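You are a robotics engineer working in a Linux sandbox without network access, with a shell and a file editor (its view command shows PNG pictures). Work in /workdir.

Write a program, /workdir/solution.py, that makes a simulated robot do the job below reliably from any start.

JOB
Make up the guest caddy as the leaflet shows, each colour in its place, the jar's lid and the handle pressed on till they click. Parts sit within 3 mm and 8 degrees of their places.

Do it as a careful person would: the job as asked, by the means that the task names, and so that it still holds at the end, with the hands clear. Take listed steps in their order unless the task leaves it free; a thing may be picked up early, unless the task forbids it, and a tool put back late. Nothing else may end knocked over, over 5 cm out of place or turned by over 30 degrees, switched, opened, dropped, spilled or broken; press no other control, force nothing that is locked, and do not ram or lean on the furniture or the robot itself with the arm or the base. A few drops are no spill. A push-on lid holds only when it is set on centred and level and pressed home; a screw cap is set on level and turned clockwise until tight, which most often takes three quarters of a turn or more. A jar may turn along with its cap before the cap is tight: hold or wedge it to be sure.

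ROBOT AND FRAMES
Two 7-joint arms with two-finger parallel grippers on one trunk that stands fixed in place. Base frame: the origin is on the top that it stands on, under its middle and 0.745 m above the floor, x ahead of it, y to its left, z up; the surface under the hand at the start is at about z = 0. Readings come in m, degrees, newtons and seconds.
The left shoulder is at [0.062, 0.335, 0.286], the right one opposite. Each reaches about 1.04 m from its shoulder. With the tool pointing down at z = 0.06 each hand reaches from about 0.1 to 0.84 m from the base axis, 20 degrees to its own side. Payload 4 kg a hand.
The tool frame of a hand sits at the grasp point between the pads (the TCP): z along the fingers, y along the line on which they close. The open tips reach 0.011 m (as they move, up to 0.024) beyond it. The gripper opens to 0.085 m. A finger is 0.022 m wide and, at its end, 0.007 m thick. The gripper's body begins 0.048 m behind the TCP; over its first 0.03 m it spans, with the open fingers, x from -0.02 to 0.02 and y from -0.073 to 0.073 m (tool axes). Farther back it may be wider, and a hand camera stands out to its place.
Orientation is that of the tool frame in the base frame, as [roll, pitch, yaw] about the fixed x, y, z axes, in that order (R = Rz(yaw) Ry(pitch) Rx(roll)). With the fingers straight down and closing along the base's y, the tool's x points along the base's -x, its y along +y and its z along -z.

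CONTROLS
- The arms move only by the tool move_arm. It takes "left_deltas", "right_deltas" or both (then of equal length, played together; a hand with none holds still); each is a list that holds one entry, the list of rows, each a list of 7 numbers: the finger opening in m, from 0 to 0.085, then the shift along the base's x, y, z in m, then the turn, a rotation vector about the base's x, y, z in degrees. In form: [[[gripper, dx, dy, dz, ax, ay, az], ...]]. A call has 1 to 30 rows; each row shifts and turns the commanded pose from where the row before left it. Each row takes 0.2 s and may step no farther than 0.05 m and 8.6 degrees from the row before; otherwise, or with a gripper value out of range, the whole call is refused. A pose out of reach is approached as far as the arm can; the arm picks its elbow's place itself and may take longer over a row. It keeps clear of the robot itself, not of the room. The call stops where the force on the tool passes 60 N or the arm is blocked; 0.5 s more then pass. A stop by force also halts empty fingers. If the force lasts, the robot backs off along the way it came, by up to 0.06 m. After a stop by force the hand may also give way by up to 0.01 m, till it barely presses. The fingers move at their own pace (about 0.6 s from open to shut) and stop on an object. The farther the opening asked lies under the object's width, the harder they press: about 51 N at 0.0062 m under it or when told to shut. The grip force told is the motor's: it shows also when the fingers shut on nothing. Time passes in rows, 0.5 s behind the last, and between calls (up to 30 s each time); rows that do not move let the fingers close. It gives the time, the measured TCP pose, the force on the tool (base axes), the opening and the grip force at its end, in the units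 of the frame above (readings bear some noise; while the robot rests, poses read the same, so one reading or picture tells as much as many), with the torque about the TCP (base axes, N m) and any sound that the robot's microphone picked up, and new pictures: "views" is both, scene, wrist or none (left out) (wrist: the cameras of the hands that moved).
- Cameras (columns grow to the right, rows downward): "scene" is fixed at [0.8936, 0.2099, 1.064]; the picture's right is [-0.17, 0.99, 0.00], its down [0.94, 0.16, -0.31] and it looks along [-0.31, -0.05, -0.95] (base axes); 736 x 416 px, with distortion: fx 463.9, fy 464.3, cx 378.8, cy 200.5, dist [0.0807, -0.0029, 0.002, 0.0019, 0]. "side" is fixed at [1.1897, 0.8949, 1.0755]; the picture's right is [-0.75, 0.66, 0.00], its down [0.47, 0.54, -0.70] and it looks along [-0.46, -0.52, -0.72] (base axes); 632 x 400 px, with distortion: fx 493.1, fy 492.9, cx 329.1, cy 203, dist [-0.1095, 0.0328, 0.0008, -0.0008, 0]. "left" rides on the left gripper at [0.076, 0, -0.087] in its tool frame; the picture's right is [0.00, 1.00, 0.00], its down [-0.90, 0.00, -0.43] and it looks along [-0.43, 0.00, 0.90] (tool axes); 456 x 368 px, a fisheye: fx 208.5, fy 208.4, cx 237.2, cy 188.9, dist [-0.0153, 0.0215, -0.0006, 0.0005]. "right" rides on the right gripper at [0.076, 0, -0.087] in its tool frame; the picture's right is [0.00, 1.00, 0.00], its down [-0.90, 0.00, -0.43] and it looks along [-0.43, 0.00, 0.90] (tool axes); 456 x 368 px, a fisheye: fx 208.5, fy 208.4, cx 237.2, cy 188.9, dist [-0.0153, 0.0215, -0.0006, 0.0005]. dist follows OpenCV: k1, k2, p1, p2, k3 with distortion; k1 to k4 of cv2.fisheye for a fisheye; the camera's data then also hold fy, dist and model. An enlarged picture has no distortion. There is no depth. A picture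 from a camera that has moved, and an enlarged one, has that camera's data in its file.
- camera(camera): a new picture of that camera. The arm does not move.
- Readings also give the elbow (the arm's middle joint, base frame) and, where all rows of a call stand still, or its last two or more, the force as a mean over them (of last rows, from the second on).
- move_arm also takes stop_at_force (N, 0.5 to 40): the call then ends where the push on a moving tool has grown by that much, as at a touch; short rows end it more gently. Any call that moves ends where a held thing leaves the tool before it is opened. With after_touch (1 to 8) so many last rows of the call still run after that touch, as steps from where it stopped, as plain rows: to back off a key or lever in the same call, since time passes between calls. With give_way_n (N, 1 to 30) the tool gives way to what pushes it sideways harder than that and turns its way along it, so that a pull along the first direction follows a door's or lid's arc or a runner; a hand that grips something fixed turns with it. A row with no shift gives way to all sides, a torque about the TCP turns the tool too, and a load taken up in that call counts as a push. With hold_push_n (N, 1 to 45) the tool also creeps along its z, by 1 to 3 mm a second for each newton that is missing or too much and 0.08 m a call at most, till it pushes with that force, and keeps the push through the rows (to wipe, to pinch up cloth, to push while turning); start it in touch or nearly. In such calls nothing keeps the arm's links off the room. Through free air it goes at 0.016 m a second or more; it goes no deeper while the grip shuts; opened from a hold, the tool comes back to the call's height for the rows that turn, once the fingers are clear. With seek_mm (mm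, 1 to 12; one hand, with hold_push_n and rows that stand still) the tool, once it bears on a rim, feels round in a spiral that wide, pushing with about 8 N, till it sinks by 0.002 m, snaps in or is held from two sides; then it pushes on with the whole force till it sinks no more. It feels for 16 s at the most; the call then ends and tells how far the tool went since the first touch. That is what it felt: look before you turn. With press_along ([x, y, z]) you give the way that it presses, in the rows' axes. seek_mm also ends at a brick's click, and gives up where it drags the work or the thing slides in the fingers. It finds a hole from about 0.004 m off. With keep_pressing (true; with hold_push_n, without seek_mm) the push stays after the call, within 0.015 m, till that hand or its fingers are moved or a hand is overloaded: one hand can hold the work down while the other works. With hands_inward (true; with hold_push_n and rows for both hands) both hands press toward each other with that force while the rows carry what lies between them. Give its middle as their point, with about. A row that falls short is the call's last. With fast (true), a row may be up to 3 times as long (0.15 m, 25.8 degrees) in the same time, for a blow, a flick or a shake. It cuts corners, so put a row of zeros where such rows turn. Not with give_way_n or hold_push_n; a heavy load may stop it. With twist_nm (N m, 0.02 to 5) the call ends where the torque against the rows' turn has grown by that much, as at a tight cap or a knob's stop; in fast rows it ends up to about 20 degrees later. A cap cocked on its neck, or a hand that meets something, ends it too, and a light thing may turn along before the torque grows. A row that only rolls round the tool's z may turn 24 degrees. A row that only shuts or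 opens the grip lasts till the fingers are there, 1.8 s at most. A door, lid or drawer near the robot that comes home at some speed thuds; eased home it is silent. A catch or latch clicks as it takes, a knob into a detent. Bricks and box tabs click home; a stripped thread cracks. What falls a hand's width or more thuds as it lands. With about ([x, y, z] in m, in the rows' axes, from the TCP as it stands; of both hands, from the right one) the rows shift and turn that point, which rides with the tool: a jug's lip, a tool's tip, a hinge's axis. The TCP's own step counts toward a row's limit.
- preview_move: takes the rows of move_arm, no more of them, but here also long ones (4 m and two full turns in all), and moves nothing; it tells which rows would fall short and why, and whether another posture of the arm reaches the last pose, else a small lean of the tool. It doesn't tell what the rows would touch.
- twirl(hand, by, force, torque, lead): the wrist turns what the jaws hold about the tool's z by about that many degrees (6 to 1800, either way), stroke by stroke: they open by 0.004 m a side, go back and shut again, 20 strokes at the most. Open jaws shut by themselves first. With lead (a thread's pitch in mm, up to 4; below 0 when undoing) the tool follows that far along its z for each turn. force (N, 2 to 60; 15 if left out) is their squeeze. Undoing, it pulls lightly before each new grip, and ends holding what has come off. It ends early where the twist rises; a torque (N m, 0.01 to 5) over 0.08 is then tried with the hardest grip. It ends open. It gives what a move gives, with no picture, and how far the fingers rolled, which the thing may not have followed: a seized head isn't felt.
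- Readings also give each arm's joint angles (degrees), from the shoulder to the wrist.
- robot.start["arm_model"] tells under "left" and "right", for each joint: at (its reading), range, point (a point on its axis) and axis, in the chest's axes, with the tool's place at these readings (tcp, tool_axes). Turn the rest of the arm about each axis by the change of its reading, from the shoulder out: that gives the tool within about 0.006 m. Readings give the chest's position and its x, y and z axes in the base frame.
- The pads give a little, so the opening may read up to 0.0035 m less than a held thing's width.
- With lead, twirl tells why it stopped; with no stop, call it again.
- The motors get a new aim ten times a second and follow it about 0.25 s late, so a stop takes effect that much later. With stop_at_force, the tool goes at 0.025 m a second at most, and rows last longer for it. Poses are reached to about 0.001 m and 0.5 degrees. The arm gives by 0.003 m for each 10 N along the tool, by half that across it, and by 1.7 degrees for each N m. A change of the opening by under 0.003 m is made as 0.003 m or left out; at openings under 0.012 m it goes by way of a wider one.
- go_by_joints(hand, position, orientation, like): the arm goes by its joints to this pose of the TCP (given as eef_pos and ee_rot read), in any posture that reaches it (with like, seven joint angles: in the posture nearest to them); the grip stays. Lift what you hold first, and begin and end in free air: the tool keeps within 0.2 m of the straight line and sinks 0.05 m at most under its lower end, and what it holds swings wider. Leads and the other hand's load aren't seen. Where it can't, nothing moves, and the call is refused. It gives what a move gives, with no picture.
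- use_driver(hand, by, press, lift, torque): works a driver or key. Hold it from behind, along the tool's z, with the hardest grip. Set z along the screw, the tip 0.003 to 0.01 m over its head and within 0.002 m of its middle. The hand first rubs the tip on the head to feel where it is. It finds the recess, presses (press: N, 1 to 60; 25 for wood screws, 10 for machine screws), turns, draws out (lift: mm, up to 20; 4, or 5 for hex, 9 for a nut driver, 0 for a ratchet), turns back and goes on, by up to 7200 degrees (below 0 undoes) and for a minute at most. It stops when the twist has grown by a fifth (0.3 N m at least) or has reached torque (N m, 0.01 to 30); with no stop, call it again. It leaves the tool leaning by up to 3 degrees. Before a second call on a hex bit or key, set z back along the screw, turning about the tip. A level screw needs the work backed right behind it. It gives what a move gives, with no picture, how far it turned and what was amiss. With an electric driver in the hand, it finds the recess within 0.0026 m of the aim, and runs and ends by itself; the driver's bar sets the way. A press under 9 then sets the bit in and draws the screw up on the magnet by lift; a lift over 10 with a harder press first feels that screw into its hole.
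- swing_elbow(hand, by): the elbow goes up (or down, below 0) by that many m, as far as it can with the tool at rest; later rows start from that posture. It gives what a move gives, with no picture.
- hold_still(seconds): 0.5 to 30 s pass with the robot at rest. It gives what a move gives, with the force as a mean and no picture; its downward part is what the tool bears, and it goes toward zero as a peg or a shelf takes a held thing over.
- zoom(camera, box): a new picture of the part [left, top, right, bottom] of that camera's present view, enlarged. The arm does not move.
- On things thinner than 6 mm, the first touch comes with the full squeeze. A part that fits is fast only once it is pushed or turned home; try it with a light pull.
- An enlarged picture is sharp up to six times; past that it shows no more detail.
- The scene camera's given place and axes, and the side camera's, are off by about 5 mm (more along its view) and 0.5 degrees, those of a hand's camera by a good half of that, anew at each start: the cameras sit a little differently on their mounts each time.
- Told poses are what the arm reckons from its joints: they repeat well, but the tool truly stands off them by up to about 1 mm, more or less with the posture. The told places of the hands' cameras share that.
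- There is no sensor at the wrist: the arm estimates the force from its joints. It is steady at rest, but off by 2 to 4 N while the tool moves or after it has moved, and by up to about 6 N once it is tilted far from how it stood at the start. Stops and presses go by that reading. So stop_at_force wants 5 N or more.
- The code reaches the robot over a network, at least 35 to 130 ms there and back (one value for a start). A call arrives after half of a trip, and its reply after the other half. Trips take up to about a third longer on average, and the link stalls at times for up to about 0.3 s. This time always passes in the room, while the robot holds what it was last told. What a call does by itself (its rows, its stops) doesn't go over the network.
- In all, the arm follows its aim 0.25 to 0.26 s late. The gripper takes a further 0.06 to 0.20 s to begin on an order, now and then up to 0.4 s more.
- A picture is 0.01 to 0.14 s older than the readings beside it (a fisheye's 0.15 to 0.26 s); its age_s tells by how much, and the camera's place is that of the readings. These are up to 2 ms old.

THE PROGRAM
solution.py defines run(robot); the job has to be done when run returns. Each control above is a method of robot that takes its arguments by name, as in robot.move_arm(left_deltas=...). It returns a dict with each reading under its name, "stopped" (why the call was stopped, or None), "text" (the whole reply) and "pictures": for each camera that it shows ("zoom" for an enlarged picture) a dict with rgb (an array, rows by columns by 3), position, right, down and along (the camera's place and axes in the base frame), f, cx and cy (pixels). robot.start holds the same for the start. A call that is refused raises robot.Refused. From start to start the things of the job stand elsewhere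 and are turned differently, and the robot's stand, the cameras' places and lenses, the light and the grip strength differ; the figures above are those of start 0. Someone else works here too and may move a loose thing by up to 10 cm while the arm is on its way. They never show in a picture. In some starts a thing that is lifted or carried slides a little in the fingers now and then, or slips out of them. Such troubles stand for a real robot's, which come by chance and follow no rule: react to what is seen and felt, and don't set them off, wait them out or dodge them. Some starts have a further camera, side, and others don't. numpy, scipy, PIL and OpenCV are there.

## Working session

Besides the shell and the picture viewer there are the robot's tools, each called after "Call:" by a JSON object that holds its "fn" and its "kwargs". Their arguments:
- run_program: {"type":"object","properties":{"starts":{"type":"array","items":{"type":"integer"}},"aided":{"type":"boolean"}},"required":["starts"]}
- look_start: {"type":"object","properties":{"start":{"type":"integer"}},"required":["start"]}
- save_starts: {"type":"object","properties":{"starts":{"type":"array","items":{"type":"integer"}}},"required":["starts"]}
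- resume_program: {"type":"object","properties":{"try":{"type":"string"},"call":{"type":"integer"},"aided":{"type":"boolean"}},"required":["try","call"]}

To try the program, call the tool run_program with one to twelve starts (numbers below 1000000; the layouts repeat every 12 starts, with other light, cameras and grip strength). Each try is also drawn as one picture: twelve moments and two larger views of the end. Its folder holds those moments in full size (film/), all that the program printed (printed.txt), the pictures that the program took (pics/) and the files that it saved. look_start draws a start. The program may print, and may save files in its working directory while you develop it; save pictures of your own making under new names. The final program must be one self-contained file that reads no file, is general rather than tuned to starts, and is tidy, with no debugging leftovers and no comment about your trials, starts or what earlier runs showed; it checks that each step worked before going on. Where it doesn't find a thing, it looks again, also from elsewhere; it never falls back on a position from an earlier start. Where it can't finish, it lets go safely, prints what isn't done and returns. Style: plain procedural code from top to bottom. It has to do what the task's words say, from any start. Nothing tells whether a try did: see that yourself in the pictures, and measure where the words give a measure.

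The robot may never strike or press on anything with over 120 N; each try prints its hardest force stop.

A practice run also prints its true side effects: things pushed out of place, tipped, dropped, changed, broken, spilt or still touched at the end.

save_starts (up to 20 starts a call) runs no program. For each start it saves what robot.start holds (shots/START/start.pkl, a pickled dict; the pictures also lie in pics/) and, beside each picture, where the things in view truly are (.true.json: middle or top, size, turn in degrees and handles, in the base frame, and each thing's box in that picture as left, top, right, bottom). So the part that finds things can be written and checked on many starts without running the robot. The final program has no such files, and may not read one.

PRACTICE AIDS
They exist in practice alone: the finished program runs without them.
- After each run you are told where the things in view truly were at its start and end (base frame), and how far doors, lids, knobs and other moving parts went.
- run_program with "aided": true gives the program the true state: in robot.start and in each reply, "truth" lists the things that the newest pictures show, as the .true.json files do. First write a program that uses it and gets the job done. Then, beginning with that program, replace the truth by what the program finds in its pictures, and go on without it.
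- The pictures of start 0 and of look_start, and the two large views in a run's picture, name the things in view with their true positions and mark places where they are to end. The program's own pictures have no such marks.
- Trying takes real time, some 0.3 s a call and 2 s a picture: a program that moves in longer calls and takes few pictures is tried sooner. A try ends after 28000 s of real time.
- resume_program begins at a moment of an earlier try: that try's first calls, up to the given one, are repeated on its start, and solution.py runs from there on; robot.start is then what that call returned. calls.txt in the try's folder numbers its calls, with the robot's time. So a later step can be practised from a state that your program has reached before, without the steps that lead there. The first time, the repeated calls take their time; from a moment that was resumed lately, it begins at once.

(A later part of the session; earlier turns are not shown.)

```bash
cd /workdir; ls; wc -l src/*
```

```text
dev
pics
runs
shots
solution.py
src
start0
  292 src/10_shapes.py
  188 src/20_vision.py
  318 src/25_find.py
  301 src/30_motion.py
  257 src/40_plan.py
  128 src/45_look.py
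  344 src/50_job.py
 1828 total
```

```bash
cd /workdir; cat src/50_job.py
```

```text
# ---------------------------------------------------------------- taking and putting

# How far the jaws are told to close under a part's width (mm); cartons and soap bear less.
SQUEEZE = {"carton": 1.45, "soap": 2, "bottle": 3.5}
# How far above its place a part's underside is when it is just clear of what takes it (mm).
ENTRY = {"long divider": 26, "short divider": 34, "bottle block": 34, "brush block": 34, "dish": 34, "bottle": 44,
         "brush": 44, "jar": 44, "lid": 8, "soap": 6, "carton": 70, "handle": 28}
CLICKS = ("lid", "handle")
TRIES = 14


def overhang(part, tool, opening):
    """How far the part reaches up between the fingers, from their tips."""
    return tip_of(opening) - carry(inverse(tool) @ part.pose, frame_points(SHAPES[part.kind]))[:, 2].min()


def feels(hand, part):
    return width_of(hand) > 2.5 * MM and state.now[hand + "_finger_force"] > (0.8 if part.kind == "carton" else 3)


def close_on(hand, part, width):
    """Shuts the jaws on the part. A carton is only just squeezed, and more only if it is not felt."""
    for more in np.arange(0, 3.1, 0.5) if part.kind == "carton" else [0]:
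        if more:
            set_opening(hand, width + 4 * MM)
        set_opening(hand, width - (SQUEEZE.get(part.kind, 7) + more) * MM)
        note('grip', width_of(hand) / MM, state.now[hand + '_finger_force'])
        if feels(hand, part):
            return -4.5 * MM < width_of(hand) - width < 1.5 * MM
    return False


def grip(plan):
    """Measures the part from close by and shuts the jaws on it. Returns whether the hand has it."""
    hand, part = plan.hand, plan.part
    use(hand)
    planned = part.pose @ plan.grasp
    over = overhang(part, planned, plan.width)
    state.opening[hand] = plan.opening
    travel(hand, backed(planned, over + 0.035))
    pause(hand)
    moved = not part.hand and notice_moves(part)
    if not look_closely(part, (6, 6, 3, 1.5, 1.5, 25 if part.kind == "brush" else 4), (25, 25, 4, 3, 3, 20)):
        return False
    if part.stand is not None and np.linalg.norm((part.pose - part.stand)[:3, 3]) < 0.006 and tilt_of(part.pose) < 3:
        part.stand = frame(*part.pose[:2, 3], MAT_Z, yaw_of(part.pose))
    grasp = part.pose @ plan.grasp
    if moved or np.abs(step_between(planned, grasp) / (4 * MM, 4 * MM, 4 * MM, 4, 4, 4)).max() > 1:
        return False
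    follow(hand, [backed(grasp, over + 0.008)])
    settle(hand, backed(grasp, over + 0.008), 0.4)
    stop = creep(hand, grasp[:3, 3] - tool_pose(hand)[:3, 3], 7)
    miss = step_between(np.eye(4), inverse(grasp) @ tool_pose(hand))
    if stop and miss[2] < -2 * MM or not close_on(hand, part, plan.width):
        set_opening(hand, plan.opening)
        draw(hand, -(over + 0.02) * grasp[:3, 2])
        part.sure = False
        return False
    part.hand, part.width = hand, plan.width
    part.in_hand = inverse(plan.grasp @ stepped(np.eye(4), miss * (1, 0, 1, 0, 1, 0)))
    part.pose = tool_pose(hand) @ part.in_hand
    return True


def still_held(part):
    """Whether the hand still has the part; if not, it is taken to lie somewhere under the hand."""
    if part.hand and not feels(part.hand, part):
        part.pose, part.hand, part.sure = tool_pose(part.hand) @ part.in_hand, None, False
        note('LOST', part.name, step_between(np.eye(4), inverse(state.tray) @ part.pose) / (MM, MM, MM, 1, 1, 1))
    return part.hand is not None


def let_go(part):
    """Opens the jaws, draws the hand off the part and measures where that has come to stand."""
    hand, tool = part.hand, tool_pose(part.hand)
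    part.pose, part.hand = tool @ part.in_hand, None
    set_opening(hand, release_opening(part.width))
    draw(hand, -(overhang(part, tool, part.width) + 0.03) * tool[:3, 2])
    pause(hand)
    look_closely(part, (1.2, 1.2, 1.2, 1, 1, 1), (4, 4, 8, 3, 3, 4))


def put(part, goal, final):
    """Brings the held part over the goal, lines it up by sight and lowers it. It stays in the hand if that fails."""
    hand, turn = part.hand, inverse(goal_of(part)) @ goal
    entry = ENTRY[part.kind] * MM if final else 0.03 if part.stand is not None else 0.008
    travel(hand, raised(goal @ inverse(part.in_hand), entry + 0.022))
    for attempt in range(3):
        pause(hand)
        if not still_held(part) or measure_in_hand(part) > 14:
            return
        if final:
            measure_host(part)
            goal = goal_of(part) @ turn
        tool = goal @ inverse(part.in_hand)
        settle(hand, raised(tool, entry + 0.008), 0.25 if entry > 0.01 or final else 0.8)
        creep(hand, -UP * (tool_pose(hand)[2, 3] - tool[2, 3] + 1.8 * MM), 7 if final else 5)
        short = tool_pose(hand)[2, 3] - tool[2, 3]
        if final and "divider" in part.kind and 0.8 * MM < short < 16.3 * MM:
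            note('put', part.name, 'short', short / MM)
            creep(hand, -UP * (short + 5 * MM), 16)
            short = min(tool_pose(hand)[2, 3] - tool[2, 3], 0)
        note('put', part.name, 'short', short / MM, 'off', step_between(tool, tool_pose(hand)) / (MM, MM, MM, 1, 1, 1), state.now[hand + '_force'])
        if not still_held(part):
            return
        if short < (9 if part.kind in CLICKS or attempt or not final else 3) * MM:
            return let_go(part)
        draw(hand, UP * (entry + 0.015 - short))


def put_aside(part):
    """Gets the held part out of the hand: upright on a rest if it can, else as it hangs, down onto free mat."""
    hand = part.hand
    for _ in range(2):
        way = SimpleNamespace(part=part, pose=tool_pose(hand) @ part.in_hand, hand=hand, grasp=inverse(part.in_hand),
                              width=part.width, rank=0, taking=10)
        plan = next(filter(None, (rest_plan([way], rest) for rest in rests(part))), None)
        if plan:
            put(part, plan.goal, False)
        if not part.hand:
            return
    tools = [pointing_down(*spot_[:2, 3], 0.16, bearing(hand, spot_[:3, 3]) - 180) for spot_ in free_spots(part)]
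    tools = [tool for tool in tools if reaches(hand, tool)]
    if tools:
        travel(hand, tools[0])
    creep(hand, -UP * min(0.3, tool_pose(hand)[2, 3] - MAT_Z - tip_of(part.width) - 2 * MM), 5)
    let_go(part)


def hand_over(part, inward):
    """Holds the part out upright for the other hand, which takes it from above. Returns that hand's plan, or None."""
    giver, taker = part.hand, other_hand(part.hand)
    pause(giver)
    measure_in_hand(part)
    way = offering_way(giver, part, inverse(part.in_hand), inward)
    if not way:
        return None
    travel(giver, way[0])
    follow(giver, way[1:])
    pause(giver)
    for _ in range(4):
        if not still_held(part):
            break
        measure_in_hand(part)
        part.pose = tool_pose(giver) @ part.in_hand
        use(taker)
        plan = taking_over_plan(part)
        note('plan over', plan and (plan.purpose, plan.merit, plan.grasp[:3, 3]))
        if plan and grip(plan):
            set_opening(giver, width_of(giver) + 0.02)
            draw(giver, -0.05 * way[-1][:3, 2])
            backs = np.linspace((0, 0.1, 0), (0, 0.2, 0.06), len(way)) * (1, np.sign(SHOULDER[giver][1]), 1)
            follow(giver, [frame(*back) @ pose for back, pose in zip(backs, way[::-1])])
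            state.working = giver
            use(taker)
            return plan
    if state.working == taker:
        travel(taker, parking_pose(taker))
    state.working = giver
    follow(giver, way[::-1])
    return None


def carry_out(plan):
    """Takes the plan's part and puts it where the plan says. The hand is empty afterward."""
    part = plan.part
    if not grip(plan):
        return
    state.clicks = 0
    draw(plan.hand, 0.04 * UP)
    if still_held(part) and plan.purpose == "offer":
        plan = hand_over(part, plan.inward)
    if still_held(part) and plan:
        put(part, plan.goal, plan.purpose == "place")
    if still_held(part):
        put_aside(part)


def press_home(part):
    """Presses on the part's middle with shut fingers, harder and harder, till it clicks or bottoms out.

    The arm yields outward as it pushes, so each step takes that back, and it leaves the way it came.
    """
    hand = state.working
    top = carry(part.pose, (0, 0, sum(bounds(SHAPES[part.kind]))[2]))
    tool = pointing_down(*top[:2], top[2] + tip_of(0), yaw_of(tool_pose(hand)))
    state.opening[hand] = 0
    follow(hand, [raised(tool, 0.03)])
    pause(hand)
    settle(hand, raised(tool, 0.008), 0.5)
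    idle = np.array(state.now[hand + "_force"])
    creep(hand, -0.012 * UP, 5)
    outward = np.array([np.cos(bearing(hand, top) * DEG), np.sin(bearing(hand, top) * DEG)])
    steps = []
    while len(steps) < 22:
        force = state.now[hand + "_force"] - idle
        note('press', force, step_between(tool, tool_pose(hand)) / (MM, MM, MM, 1, 1, 1), state.clicks)
        if force[2] > (30 if part.kind not in CLICKS else 8 if state.clicks else 52):
            break
        back = top[:2] - tool_pose(hand)[:2, 3] + 0.15 * MM * force[:2] - 0.8 * MM * outward
        steps.append(np.r_[np.clip(back, -2.5 * MM, 2.5 * MM), -2.2 * MM, 0, 0, 0])
        if send(hand, [steps[-1], np.zeros(6)]):
            break
    send(hand, [-step for step in steps[::-1]] + [np.r_[0.005 * UP, 0, 0, 0]] * 5)
    set_opening(hand, OPEN)
    look_closely(part, (3, 3, 4, 2, 2, 1), (3, 3, 16, 4, 4, 1))


def seat(part):
    """Presses home a part that sits at its place and needs it. Returns whether the part is now as it should be."""
    if part.kind in CLICKS:
        if in_place(part, 8):
            press_home(part)
            return state.clicks > 0
        return False
    if "divider" in part.kind and not in_place(part) and in_place(part, 16):
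        press_home(part)
    return in_place(part, 2.6)


def do_step(part):
    """Puts one part in its place; where it takes that, by way of a rest or after clearing a neighbour."""
    for _ in range(TRIES):
        for other in state.parts:
            if not other.sure or other is part and part.pose is None:
                find_again(other)
        if part.pose is None:
            raise Stuck(f"the {part.name} was not found")
        if not seat(part):
            plan = own_plan(part) or clearing_plan(part)
            if not plan:
                raise Stuck(f"there is no way to take the {part.name}")
            note('plan', plan.part.name, plan.purpose, plan.hand, plan.width, plan.opening, plan.merit)
            carry_out(plan)
            continue
        goal = goal_of(part)
        askew = 0 if part.kind in ROUND else (yaw_of(part.pose) - yaw_of(goal) + 90) % 180 - 90
        note('PLACE', part.name, True, step_between(goal, part.pose)[:3] / MM, 'in tray', (inverse(state.tray) @ part.pose)[:3, 3] / MM)
        part.pose = frame(*part.pose[:2, 3], goal[2, 3], yaw_of(goal) + askew)
        part.done = part.sure = True
        return
    raise Stuck(f"the {part.name} does not go into its place")


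# ---------------------------------------------------------------- the job

def list_parts():
    """The parts in the leaflet's order, each with its place in the tray or in the part that takes it."""
    parts = {}
    for name, kind, colour, host, x, y, z, yaw in (
            ("long divider", "long divider", "pine", None, 0, 0, FLOOR, 0),
            ("left short divider", "short divider", "pine", None, 0, -33.2, FLOOR, 90),
            ("right short divider", "short divider", "pine", None, 0, 33.2, FLOOR, 90),
            ("left bottle block", "bottle block", "brown", None, -33.75, -79, FLOOR, 0),
            ("right bottle block", "bottle block", "brown", None, -33.75, 79, FLOOR, 0),
            ("toothbrush block", "brush block", "slate", None, -33.75, 0, FLOOR, 0),
            ("soap dish", "dish", "white", None, 33.75, -79, FLOOR, 0),
            ("green bottle", "bottle", "green", "left bottle block", 0, -20.5, 0, 0),
            ("yellow bottle", "bottle", "yellow", "left bottle block", 0, 20.5, 0, 0),
            ("blue bottle", "bottle", "blue", "right bottle block", 0, -20.5, 0, 0),
            ("pink bottle", "bottle", "pink", "right bottle block", 0, 20.5, 0, 0),
            ("teal toothbrush", "brush", "teal", "toothbrush block", 0, -15, 0, 0),
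            ("red toothbrush", "brush", "red", "toothbrush block", 0, 15, 0, 0),
            ("jar", "jar", "speckled", None, 33.75, 0, FLOOR, 0),
            ("soap", "soap", "lavender", "soap dish", 0, 0, 38, 0),
            ("jar's lid", "lid", "bamboo", "jar", 0, 0, 52.3, 0),
            ("orange carton", "carton", "orange", None, 33.75, 58, FLOOR, 0),
            ("white carton", "carton", "white", None, 33.75, 100, FLOOR, 0),
            ("handle", "handle", "bamboo", None, 0, 0, 8, 0)):
        parts[name] = SimpleNamespace(name=name, kind=kind, colour=colour, host=parts.get(host), pose=None, stand=None,
                                      hand=None, sure=True, done=False, place=frame(x * MM, y * MM, z * MM, yaw))
    return list(parts.values())


def begin(robot):
    state.robot, state.now, state.working, state.clicks = robot, dict(robot.start), None, 0
    state.opening = {hand: OPEN for hand in HANDS}
    state.mount = {camera: np.eye(4) for camera in robot.start["pictures"]}
    state.seat = {hand: inverse(tool_pose(hand)) @ told_pose(robot.start["pictures"][hand]) for hand in HANDS}
    state.mat_tints, state.least_height = {}, 0.16
    state.parts = list_parts()


def survey():
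    """Parks the hands, finds the tray, trues the cameras on it and finds the parts."""
    for hand in HANDS:
        start, park = tool_pose(hand), parking_pose(hand)
        park[:3, :3] = start[:3, :3]
        follow(hand, [raised(start, max(0, park[2, 3] - start[2, 3])), park])
    state.tray = spot_tray(look("scene"))[0]
    seen = see_tray("scene")[0]
    state.tray = frame(*seen[:2, 3], MAT_Z, yaw_of(seen))
    for hand in HANDS[::-1]:
        use(hand)
        if not true_hand_camera(hand):
            raise Stuck("the tray was not found")
    use(None)
    true_fixed_camera("scene")
    views = far_views(*TABLE)
    for part in state.parts[-1:] + state.parts[:-1]:
        mark, pose = search(part, views, *TABLE)
        part.pose = pose if mark > SEEN else None
        note('found', part.name, mark, part.pose is not None and (inverse(state.tray) @ part.pose)[:3, 3] / MM)
    for part in state.parts:
        if part.pose is None:
            find_again(part)
    for kind in ("short divider", "bottle block"):
        first, second = [part for part in state.parts if part.kind == kind]
        if first.pose is not None and second.pose is not None and (inverse(state.tray) @ (first.pose - second.pose))[1, 3] > 0:
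            first.pose, second.pose = second.pose, first.pose
    for part in state.parts:
        if part.kind in STANDS and part.pose is not None and tilt_of(part.pose) < 10:
            part.stand = frame(*part.pose[:2, 3], MAT_Z, yaw_of(part.pose))
    state.least_height = MAT_Z + 0.02


def look_over():
    """Looks again at the parts that a knock could have shifted in their places, and marks those to be done again."""
    for part in state.parts:
        if part.done and part.kind in ("brush", "soap", "carton"):
            if not look_closely(part, (2, 2, 2, 2, 2, 3), (6, 6, 6, 8, 8, 20)):
                find_again(part)
            part.done = in_place(part, 3, 3.2)
            note('over', part.name, part.done)


def run(robot):
    begin(robot)
    try:
        survey()
        for part in state.parts[:-1]:
            do_step(part)
        use(placing_hand(state.parts[-1]))
        view_from_above(state.tray[:3, 3], 0.15, -180, 0.03)
        look_over()
        for part in state.parts:
            if not part.done:
                do_step(part)
    except (Stuck, robot.Refused) as trouble:
        print("Stopped:", trouble)
        print("Not done:", ", ".join(part.name for part in state.parts if not part.done))
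    use(None)
```

```bash
cd /workdir; cat src/10_shapes.py src/20_vision.py
```

```text
"""Makes up the guest caddy in the order of its leaflet.

Every part has a small model of its edges. The parts are found by colour, measured by fitting
the model to enlarged pictures, measured again in the hand, and lowered in under force watch.
The tray's frame has its origin on the mat under the tray's middle, x toward the front row,
y along the tray. A part's frame has its origin in the middle of its underside.
"""
from itertools import accumulate, product
from types import SimpleNamespace

import cv2
import numpy as np
from scipy.ndimage import map_coordinates
from scipy.optimize import least_squares
from scipy.spatial import cKDTree
from scipy.spatial.transform import Rotation

MM = 0.001
DEG = np.pi / 180
UP = np.array([0.0, 0.0, 1.0])
HANDS = ("left", "right")
SHOULDER = {"left": np.array([0.062, 0.335, 0.286]), "right": np.array([0.062, -0.335, 0.286])}
UPPER_ARM, FOREARM, HAND_LENGTH = 0.421, 0.314, 0.307
ARM_REACH = 0.705
OPEN = 0.085
MAT_Z = 0.012
FLOOR = 5.5

state = SimpleNamespace()


class Stuck(Exception):
    """The job cannot go on."""


# ---------------------------------------------------------------- frames

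def frame(x=0.0, y=0.0, z=0.0, yaw=0.0):
    pose = np.eye(4)
    pose[:3, :3] = Rotation.from_euler("z", yaw, degrees=True).as_matrix()
    pose[:3, 3] = x, y, z
    return pose


def twist(six):
    """The pose that shifts by six[:3] and turns by the rotation vector six[3:]."""
    pose = np.eye(4)
    pose[:3, :3] = Rotation.from_rotvec(six[3:]).as_matrix()
    pose[:3, 3] = six[:3]
    return pose


def turned(axis, degrees):
    return twist(np.r_[0, 0, 0, np.eye(3)[axis] * degrees * DEG])


def inverse(pose):
    return np.linalg.inv(pose)


def carry(pose, points):
    return np.asarray(points) @ pose[:3, :3].T + pose[:3, 3]


def raised(pose, height):
    return frame(z=height) @ pose


def backed(pose, distance):
    return pose @ frame(z=-distance)


def yaw_of(pose):
    """Heading of a pose, taken from its y axis, which is level for parts and tools alike."""
    return np.degrees(np.arctan2(-pose[0, 1], pose[1, 1]))


def tilt_of(pose):
    return np.degrees(np.arccos(np.clip(pose[2, 2], -1, 1)))


def turn_between(start, end):
    return Rotation.from_matrix(end[:3, :3] @ start[:3, :3].T).as_rotvec(degrees=True)


def pointing_down(x, y, z, yaw):
    return frame(x, y, z, yaw) @ turned(1, 180)


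# ---------------------------------------------------------------- models, in mm

def block(middle, half, edges=True):
    return ("box" if edges else "mass", np.array(middle) * MM, np.array(half) * MM)


def rod(middle, radius, half, axis=2, ends=False):
    return ("drum" if ends else "rod", np.array(middle) * MM, radius * MM, half * MM, axis)


def line(start, end):
    return ("line", np.array(start) * MM, np.array(end) * MM)


def ring(middle, radius):
    return ("ring", np.array(middle) * MM, radius * MM)


def rectangle(a, b, z):
    return [edge for s in (-1, 1) for edge in (line((s * a, -b, z), (s * a, b, z)),
                                               line((-a, s * b, z), (a, s * b, z)))]


def tray_shape():
    shape = rectangle(73.5, 130.9, 30) + rectangle(64.85, 122.1, 30) + rectangle(64.55, 121.8, 4.8)
    for s in (-1, 1):
        shape += [block((s * 69.1, 0, 15), (4.4, 130.9, 15), False),
                  block((0, s * 126.4, 15), (73.5, 4.5, 15), False),
                  rod((0, s * 138.5, 17), 7.5, 11.5), ring((0, s * 138.5, 30.6), 7.5),
                  ring((0, s * 138.5, 30.6), 6), ring((0, s * 138.5, 28.9), 4.6)]
        for side in (-3.7, 3.7):
            shape.append(line((side, s * 122, 30), (side, s * 126, 30)))
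            shape += [line((s * 64.8, y + side, 30), (s * 68.8, y + side, 30)) for y in (-33.2, 33.2)]
    return shape


def divider_shape(half_length, notches, low, high):
    shape = [block((0, 0, 17), (2.9, half_length, 16.9))]
    for y in [notch + side for notch in notches for side in (-3.7, 3.7)]:
        shape += [line((x, y, low), (x, y, high)) for x in (-2.9, 2.9)]
        shape += [line((-2.9, y, z), (2.9, y, z)) for z in (low, high)]
    return shape


def holder_shape(half_length, hole_y, hole_radius):
    holes = [ring((0, s * hole_y, 44 - depth), hole_radius + 1.2 - depth) for s in (-1, 1) for depth in (0, 1.2)]
    return [block((0, 0, 22), (28.9, half_length, 21.9))] + holes


def soap_shape(radius=6.5):
    core = np.array([20, 31, 11]) - radius
    shape = []
    for k in range(3):
        u, v = np.eye(3)[(k + 1) % 3], np.eye(3)[(k + 2) % 3]
        shape.append(block((0, 0, 11), core + radius * np.eye(3)[k], False))
        shape += [rod((a * u + b * v) * core + (0, 0, 11), radius, core[k], k) for a in (-1, 1) for b in (-1, 1)]
    return shape


def handle_shape():
    shape = [rod((0, 0, 126), 9, 50, 1, True)]
    for s in (-1, 1):
        shape += [rod((0, s * 138.5, 53), 4, 53), rod((0, s * 85, 125), 4, 35, 1),
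                  block((0, s * 130, 116), (4, 10, 10), False)]
    return shape


SHAPES = {
    "tray": tray_shape(),
    "long divider": divider_shape(124.4, (-33.2, 33.2), 17, 33.9),
    "short divider": divider_shape(67.4, (0,), 0.1, 17),
    "bottle block": holder_shape(40.9, 20.5, 14.15),
    "brush block": holder_shape(28.4, 15, 5.7),
    "dish": [block((0, 0, 22), (28.9, 40.9, 21.9))] + rectangle(23, 34, 43.9),
    "bottle": [rod((0, 0, 31.3), 13.5, 31, 2, True), rod((0, 0, 75.3), 11, 8, 2, True),
               rod((0, 0, 65), 10, 3)],
    "brush": [rod((0, 0, 48), 4.9, 48), block((0, 0, 115), (2.1, 4.6, 12.8)),
              block((6.35, 0, 115.8), (4.2, 4.05, 10))],
    "jar": [rod((0, 0, 25.4), 27.85, 25.1, 2, True), rod((0, 0, 54.4), 24.8, 4.05),
            ring((0, 0, 58.45), 24.8), ring((0, 0, 58.45), 22.7)],
    "lid": [rod((0, 0, 6.6), 27.45, 6.5, 2, True), ring((0, 0, 14.9), 26.1)],
    "soap": soap_shape(),
    "carton": [block((0, 0, 35), (27.5, 20, 34.9))],
    "handle": handle_shape(),
}

# What holds a part where it first stands, and stays there.
STANDS = {
    "tray": [block((a * 70, b * 126, 6), (12, 14, 6)) for a in (-1, 1) for b in (-1, 1)],
    "long divider": [block((0, s * 92, 6), (9.5, 7, 6)) for s in (-1, 1)],
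    "short divider": [block((0, s * 47, 6), (9.5, 7, 6)) for s in (-1, 1)],
    "brush": [rod((0, 0, 15), 11, 15)],
    "handle": [rod((0, s * 138.5, 13), 10, 13) for s in (-1, 1)],
}


# Points on the slope behind the mat that the leaflet stays behind, in the tray's frame.
LEAFLET = cKDTree([(-0.157 - 0.11 * rise, y, 0.3 * rise - MAT_Z)
                   for rise in np.linspace(0, 1, 60) for y in np.linspace(-0.3, 0.3, 75)])


def tip_of(opening):
    """How far the finger tips reach beyond the TCP: they swing on an arc."""
    return np.sqrt(0.0575 ** 2 - (0.037 - (0.0854 - opening) / 2) ** 2) - 0.033


def gripper_shape(opening):
    """Boxes round the fingers, knuckles, body, camera and wrist, in the tool's frame."""
    pad, tip = opening / MM / 2, tip_of(opening) / MM
    spans = [(-20, 20, -65, 65, -90, -52), (-40, 40, -40, 40, -150, -63),
             (40, 100, -24, 24, -125, -72), (-48, 48, -48, 48, -320, -130)]
    for low, high, depth, x in ((0, 13, 7.5, 11), (13, 24, 11, 11), (24, 38, 17, 14), (38, 62, 32, 20)):
        inner = pad + (3 if low >= 38 else 0)
        spans += [(-x, x, *sorted((s * inner, s * (pad + depth))), tip - high, tip - low) for s in (-1, 1)]
    spans = np.array(spans, float)
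    return [block((s[::2] + s[1::2]) / 2, (s[1::2] - s[::2]) / 2, False) for s in spans]


def extent(piece):
    """Middle and half sizes of the box round a solid piece of a model; None for a mere edge."""
    if piece[0] in ("box", "mass"):
        return piece[1], piece[2]
    if piece[0] in ("rod", "drum"):
        return piece[1], np.where(np.arange(3) == piece[4], piece[3], piece[2])
    return None


CORNERS = np.array([(a, b, c) for a in (-1, 1) for b in (-1, 1) for c in (-1, 1)])


def bounds(shape):
    """Middle and half sizes of the box round a whole model."""
    corners = np.vstack([e[0] + CORNERS * e[1] for e in map(extent, shape) if e])
    return (corners.max(0) + corners.min(0)) / 2, (corners.max(0) - corners.min(0)) / 2


def middle_of(part):
    return carry(part.pose, bounds(SHAPES[part.kind])[0])


def outline(shape, eye, step):
    """Points on the edges and silhouettes of a model as seen from eye, and the edges' directions."""
    points, directions = [], []

    def add_line(start, end):
        length = np.linalg.norm(end - start)
        count = max(min(6, int(length / (0.9 * MM)) + 1), int(length / step))
        margin = min(0.2, 0.0015 / length)
        points.append(start + np.linspace(margin, 1 - margin, count)[:, None] * (end - start))
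        directions.append(np.tile((end - start) / length, (count, 1)))

    def add_ring(middle, radius, k):
        u, v = np.eye(3)[(k + 1) % 3], np.eye(3)[(k + 2) % 3]
        angle = np.linspace(0, 2 * np.pi, max(16, int(2 * np.pi * radius / step)), endpoint=False)[:, None]
        points.append(middle + radius * (np.cos(angle) * u + np.sin(angle) * v))
        directions.append(np.cos(angle) * v - np.sin(angle) * u)

    for kind, first, *rest in shape:
        if kind == "line":
            add_line(first, rest[0])
        elif kind == "ring":
            add_ring(first, rest[0], 2)
        elif kind == "box":
            for k in range(3):
                for corner in CORNERS[CORNERS[:, k] < 0]:
                    add_line(first + corner * rest[0], first + (corner + 2 * np.eye(3)[k]) * rest[0])
        elif kind in ("rod", "drum"):
            radius, half, k = rest
            axis = np.eye(3)[k]
            toward = (eye - first) * (1 - axis)
            distance = np.linalg.norm(toward)
            for s in (-1, 1):
                if kind == "drum":
                    add_ring(first + s * half * axis, radius, k)
                if distance > radius:
                    near = radius / distance
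                    flank = radius * (near * toward + s * np.sqrt(1 - near ** 2) * np.cross(axis, toward)) / distance
                    add_line(first + flank - half * axis, first + flank + half * axis)
    return np.vstack(points), np.vstack(directions)


def hidden_by(shape, pose, eye, points, swell=-0.3 * MM):
    """Which of the points lie behind a model at that pose, as seen from eye."""
    back = inverse(pose)
    eye = carry(back, eye)
    rays = carry(back, points) - eye
    rays[np.abs(rays) < 1e-9] = 1e-9
    hidden = np.zeros(len(rays), bool)
    for piece in shape:
        if not extent(piece):
            continue
        middle, half = extent(piece)
        origin = eye - middle
        a, b = (-half - swell - origin) / rays, (half + swell - origin) / rays
        enter, leave = np.minimum(a, b).max(1), np.maximum(a, b).min(1)
        if piece[0] in ("rod", "drum"):
            flat = np.arange(3) != piece[4]
            square, mixed = (rays[:, flat] ** 2).sum(1), rays[:, flat] @ origin[flat]
            root = np.sqrt(np.maximum(mixed ** 2 - square * (origin[flat] @ origin[flat] - (piece[2] + swell) ** 2), 0))
            enter, leave = np.maximum(enter, (-mixed - root) / square), np.minimum(leave, (root - mixed) / square)
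        hidden |= (enter < leave) & (enter < 1) & (leave > 0)
    return hidden


# ---------------------------------------------------------------- pictures

def told_pose(picture):
    pose = np.eye(4)
    u, _, vt = np.linalg.svd(np.array([picture["right"], picture["down"], picture["along"]]).T)
    pose[:3, :3], pose[:3, 3] = u @ vt, picture["position"]
    return pose


def arm_models(hand):
    """Model and pose of an arm's two long links."""
    joints = SHOULDER[hand], np.array(state.now[hand + "_elbow"]), wrist_of(tool_pose(hand))
    for start, end in zip(joints, joints[1:]):
        pose = twist(np.r_[(start + end) / 2, Rotation.align_vectors([end - start], [UP])[0].as_rotvec()])
        yield [rod((0, 0, 0), 55, np.linalg.norm(end - start) / MM / 2 + 50)], pose


def make_view(camera, picture):
    """A picture with its camera's corrected pose and the hands that may stand in its way."""
    rgb = np.asarray(picture["rgb"], np.float32)
    told = told_pose(picture)
    hands = [(gripper_shape(width_of(hand)), tool_pose(hand), hand) for hand in HANDS]
    hands += [(*link, None) for hand in HANDS if hand != camera for link in arm_models(hand)]
    return SimpleNamespace(camera=camera, lens=picture, told=told, pose=told @ state.mount[camera], hands=hands,
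                           soft=cv2.GaussianBlur(16 * np.sqrt(rgb + 8), (0, 0), 0.8))


def project(lens, pose, points):
    """Pixels of points for a camera at that pose; far outside the picture for points behind it."""
    local = (np.asarray(points) - pose[:3, 3]) @ pose[:3, :3]
    ahead = np.maximum(local[..., 2], 1e-4)
    x, y = local[..., 0] / ahead, local[..., 1] / ahead
    square = x * x + y * y
    if lens.get("model") == "fisheye":
        radius = np.sqrt(square) + 1e-9
        angle = np.arctan(radius)
        scale = angle * np.polyval([*lens["dist"][::-1], 1], angle ** 2) / radius
        x, y = x * scale, y * scale
    elif lens.get("model") == "radial":
        k1, k2, p1, p2, k3 = lens["dist"]
        scale = np.polyval([k3, k2, k1, 1], np.minimum(square, 2))
        x, y = (x * scale + 2 * p1 * x * y + p2 * (square + 2 * x * x),
                y * scale + p1 * (square + 2 * y * y) + 2 * p2 * x * y)
    return np.stack([lens["f"] * x + lens["cx"] - 0.5, lens.get("fy", lens["f"]) * y + lens["cy"] - 0.5], -1)


def pixels_at(view, image, points):
    """The picture's values at a two-dimensional array of points."""
    where = np.clip(project(view.lens, view.pose, points), -1e4, 1e4).astype(np.float32)
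    return cv2.remap(image, where[..., 0], where[..., 1], cv2.INTER_LINEAR, borderMode=cv2.BORDER_REPLICATE)


def in_sight(view, points, cover=()):
    """Which points lie in the picture and behind neither a hand nor one of the covering models."""
    where = project(view.lens, view.pose, points)
    seen = ((where > 3) & (where < np.array(view.soft.shape[1::-1]) - 4)).all(1)
    if view.lens.get("model") == "fisheye":
        seen &= np.hypot(*(where - (view.lens["cx"], view.lens["cy"])).T) < 1.08 * view.lens["f"]
    for shape, pose, hand in view.hands:
        own = hand == view.camera
        pieces = shape[:1] + shape[4:] if own else shape
        seen[seen] = ~hidden_by(pieces, pose, view.pose[:3, 3], points[seen], (0.5 if own else 6) * MM)
    for shape, pose in cover:
        seen[seen] = ~hidden_by(shape, pose, view.pose[:3, 3], points[seen])
    return seen


def ask(control, **arguments):
    """Calls one of the robot's controls. Keeps its readings and counts the clicks that it heard."""
    reply = getattr(state.robot, control)(**arguments)
    state.now = state.now | reply
    state.clicks += any(sound in reply["text"].partition("heard:")[2] for sound in ("snap", "click"))


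def look(camera):
    ask("camera", camera=camera)
    return make_view(camera, state.now["pictures"][camera])


def look_at(camera, points):
    """An enlarged picture round the points; the whole picture if they are out of its field."""
    lens = state.robot.start["pictures"][camera]
    told = tool_pose(camera) @ state.seat[camera] if camera in HANDS else told_pose(lens)
    where = project(lens, told @ state.mount[camera], points)
    size = np.array(lens["rgb"].shape[1::-1])
    low, high = np.clip(where.min(0) - 2, 0, size), np.clip(where.max(0) + 2, 0, size)
    if (high - low).min() < 4:
        return look(camera)
    grow = np.maximum(size.max() / 6 - (high - low), 0) / 2
    box = np.r_[np.maximum(low - grow, 0), np.minimum(high + grow, size)]
    ask("zoom", camera=camera, box=box.tolist())
    return make_view(camera, state.now["pictures"]["zoom"])


def box_round(shape, pose, margin):
    middle, half = bounds(shape)
    return carry(pose, middle + CORNERS * (half + margin))


# ---------------------------------------------------------------- fitting a model to pictures

STEPS = 41


def edge_profiles(shape, pose, views, reach, cover):
    """Edge strength across the model's visible edges, up to reach to either side of each point.

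    Returns the points, the directions of search, the profiles and each point's size of a pixel.
    """
    found = []
    spacing = max(1.5 * MM, bounds(shape)[1].max() / 30)
    for view in views:
        eye = view.pose[:3, 3]
        points, along = outline(shape, carry(inverse(pose), eye), spacing)
        points, along = carry(pose, points), along @ pose[:3, :3].T
        rays = points - eye
        across = np.cross(rays, along)
        lean = np.linalg.norm(across, axis=1) / np.linalg.norm(rays, axis=1)
        keep = (lean > 0.15) & in_sight(view, points, [(shape, pose), *cover])
        if not keep.any():
            continue
        points, along, across, lean = points[keep], along[keep], across[keep], lean[keep]
        across /= np.linalg.norm(across, axis=1)[:, None]
        shift = project(view.lens, view.pose, points + 1e-4 * across) - project(view.lens, view.pose, points)
        pixel = 1e-4 / np.linalg.norm(shift, axis=1)
        stride = np.maximum(pixel, reach / (STEPS // 2))[:, None, None] * 0.7
        grid = points[:, None] + np.linspace(-reach, reach, STEPS)[:, None] * across[:, None]
        slide = np.minimum(2.5 * pixel / lean, 1.5 * MM)[:, None, None] * along[:, None]
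        change = sum(s * pixels_at(view, view.soft, grid + s * stride * across[:, None] + k * slide)
                     for s in (-1, 1) for k in (-1, 0, 1))
        found.append((points, across, np.linalg.norm(change, axis=2) / 3, pixel))
    return [np.concatenate(column) for column in zip(*found)]


def fit(shape, pose, views, doubt, axes=None, cover=()):
    """Fits a model's pose to the edges in the views.

    doubt is how far the pose may be off: three shifts (mm) and three turns (degrees), in the
    axes and about the origin of the frame axes (by default level, at the model's middle).
    Returns the pose and the share of the visible outline that lies on an edge.
    """
    doubt = np.array(doubt) * np.repeat([MM, DEG], 3) + 1e-7
    middle, half = bounds(shape)
    axes = frame(*carry(pose, middle)) if axes is None else axes
    start, moved = inverse(axes) @ pose, np.zeros(6)
    draws = np.random.default_rng(0).uniform(-1, 1, (1500, 6))
    draws *= np.linspace(0, 1, len(draws))[:, None] ** 0.2
    spread = max(doubt[:3].max(), doubt[3:].max() * half.max())
    scales = [0.5 ** k for k in range(7) if spread * 0.5 ** k > 0.7 * MM]
    support = 0.0
    for scale in scales + [0, 0, 0]:
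        reach = max(1.5 * spread * scale, 1.6 * MM)
        profiles = edge_profiles(shape, pose, views, reach, cover)
        if not profiles or len(profiles[0]) < 12:
            return pose, 0.0
        points, across, strength, pixel = profiles
        across = across @ axes[:3, :3]
        effect = np.c_[across, np.cross(carry(inverse(axes), points) - moved[:3], across)]
        level = strength / (strength + 10)
        rows = np.arange(len(points))
        if scale:
            some = rows[::1 + len(rows) // 500]
            level = cv2.GaussianBlur(level, (0, 1), 1.5)
            step = np.zeros(6)
            for share in (1, 0.5, 0.25):
                tries = step + draws * doubt * scale * share
                index = np.rint((tries @ effect[some].T / reach + 1) * (STEPS // 2)).astype(int)
                score = level[some, np.clip(index, 0, STEPS - 1)].mean(1)
                step = tries[np.argmax(score - 0.01 * (((moved + tries) / doubt) ** 2).sum(1))]
        else:
            offsets = np.linspace(-reach, reach, STEPS)
            peaks = (strength >= np.roll(strength, 1, 1)) & (strength > np.roll(strength, -1, 1))
            peaks[:, [0, -1]] = False
            slack = np.maximum(pixel, 0.25 * MM)
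            best = (peaks * level * np.exp(-0.5 * (offsets / (slack[:, None] + 0.4 * MM)) ** 2)).argmax(1)
            real = peaks[rows, best] & (strength[rows, best] > 4)
            weight, step = real * level[rows, best] / slack ** 2, np.zeros(6)
            for _ in range(4):
                miss = offsets[best] - effect @ step
                trust = weight / (1 + (miss / slack) ** 2) / 10
                normal = effect.T @ (effect * trust[:, None]) + np.diag(4 / doubt ** 2)
                step = np.linalg.solve(normal, effect.T @ (trust * offsets[best]) - 4 * moved / doubt ** 2)
            support = np.mean(real & (np.abs(miss) < slack + 0.15 * MM))
        turn = Rotation.from_rotvec(step[3:]) * Rotation.from_rotvec(moved[3:])
        moved = np.r_[moved[:3] + step[:3], turn.as_rotvec()]
        pose = axes @ twist(moved) @ start
    return pose, support
```

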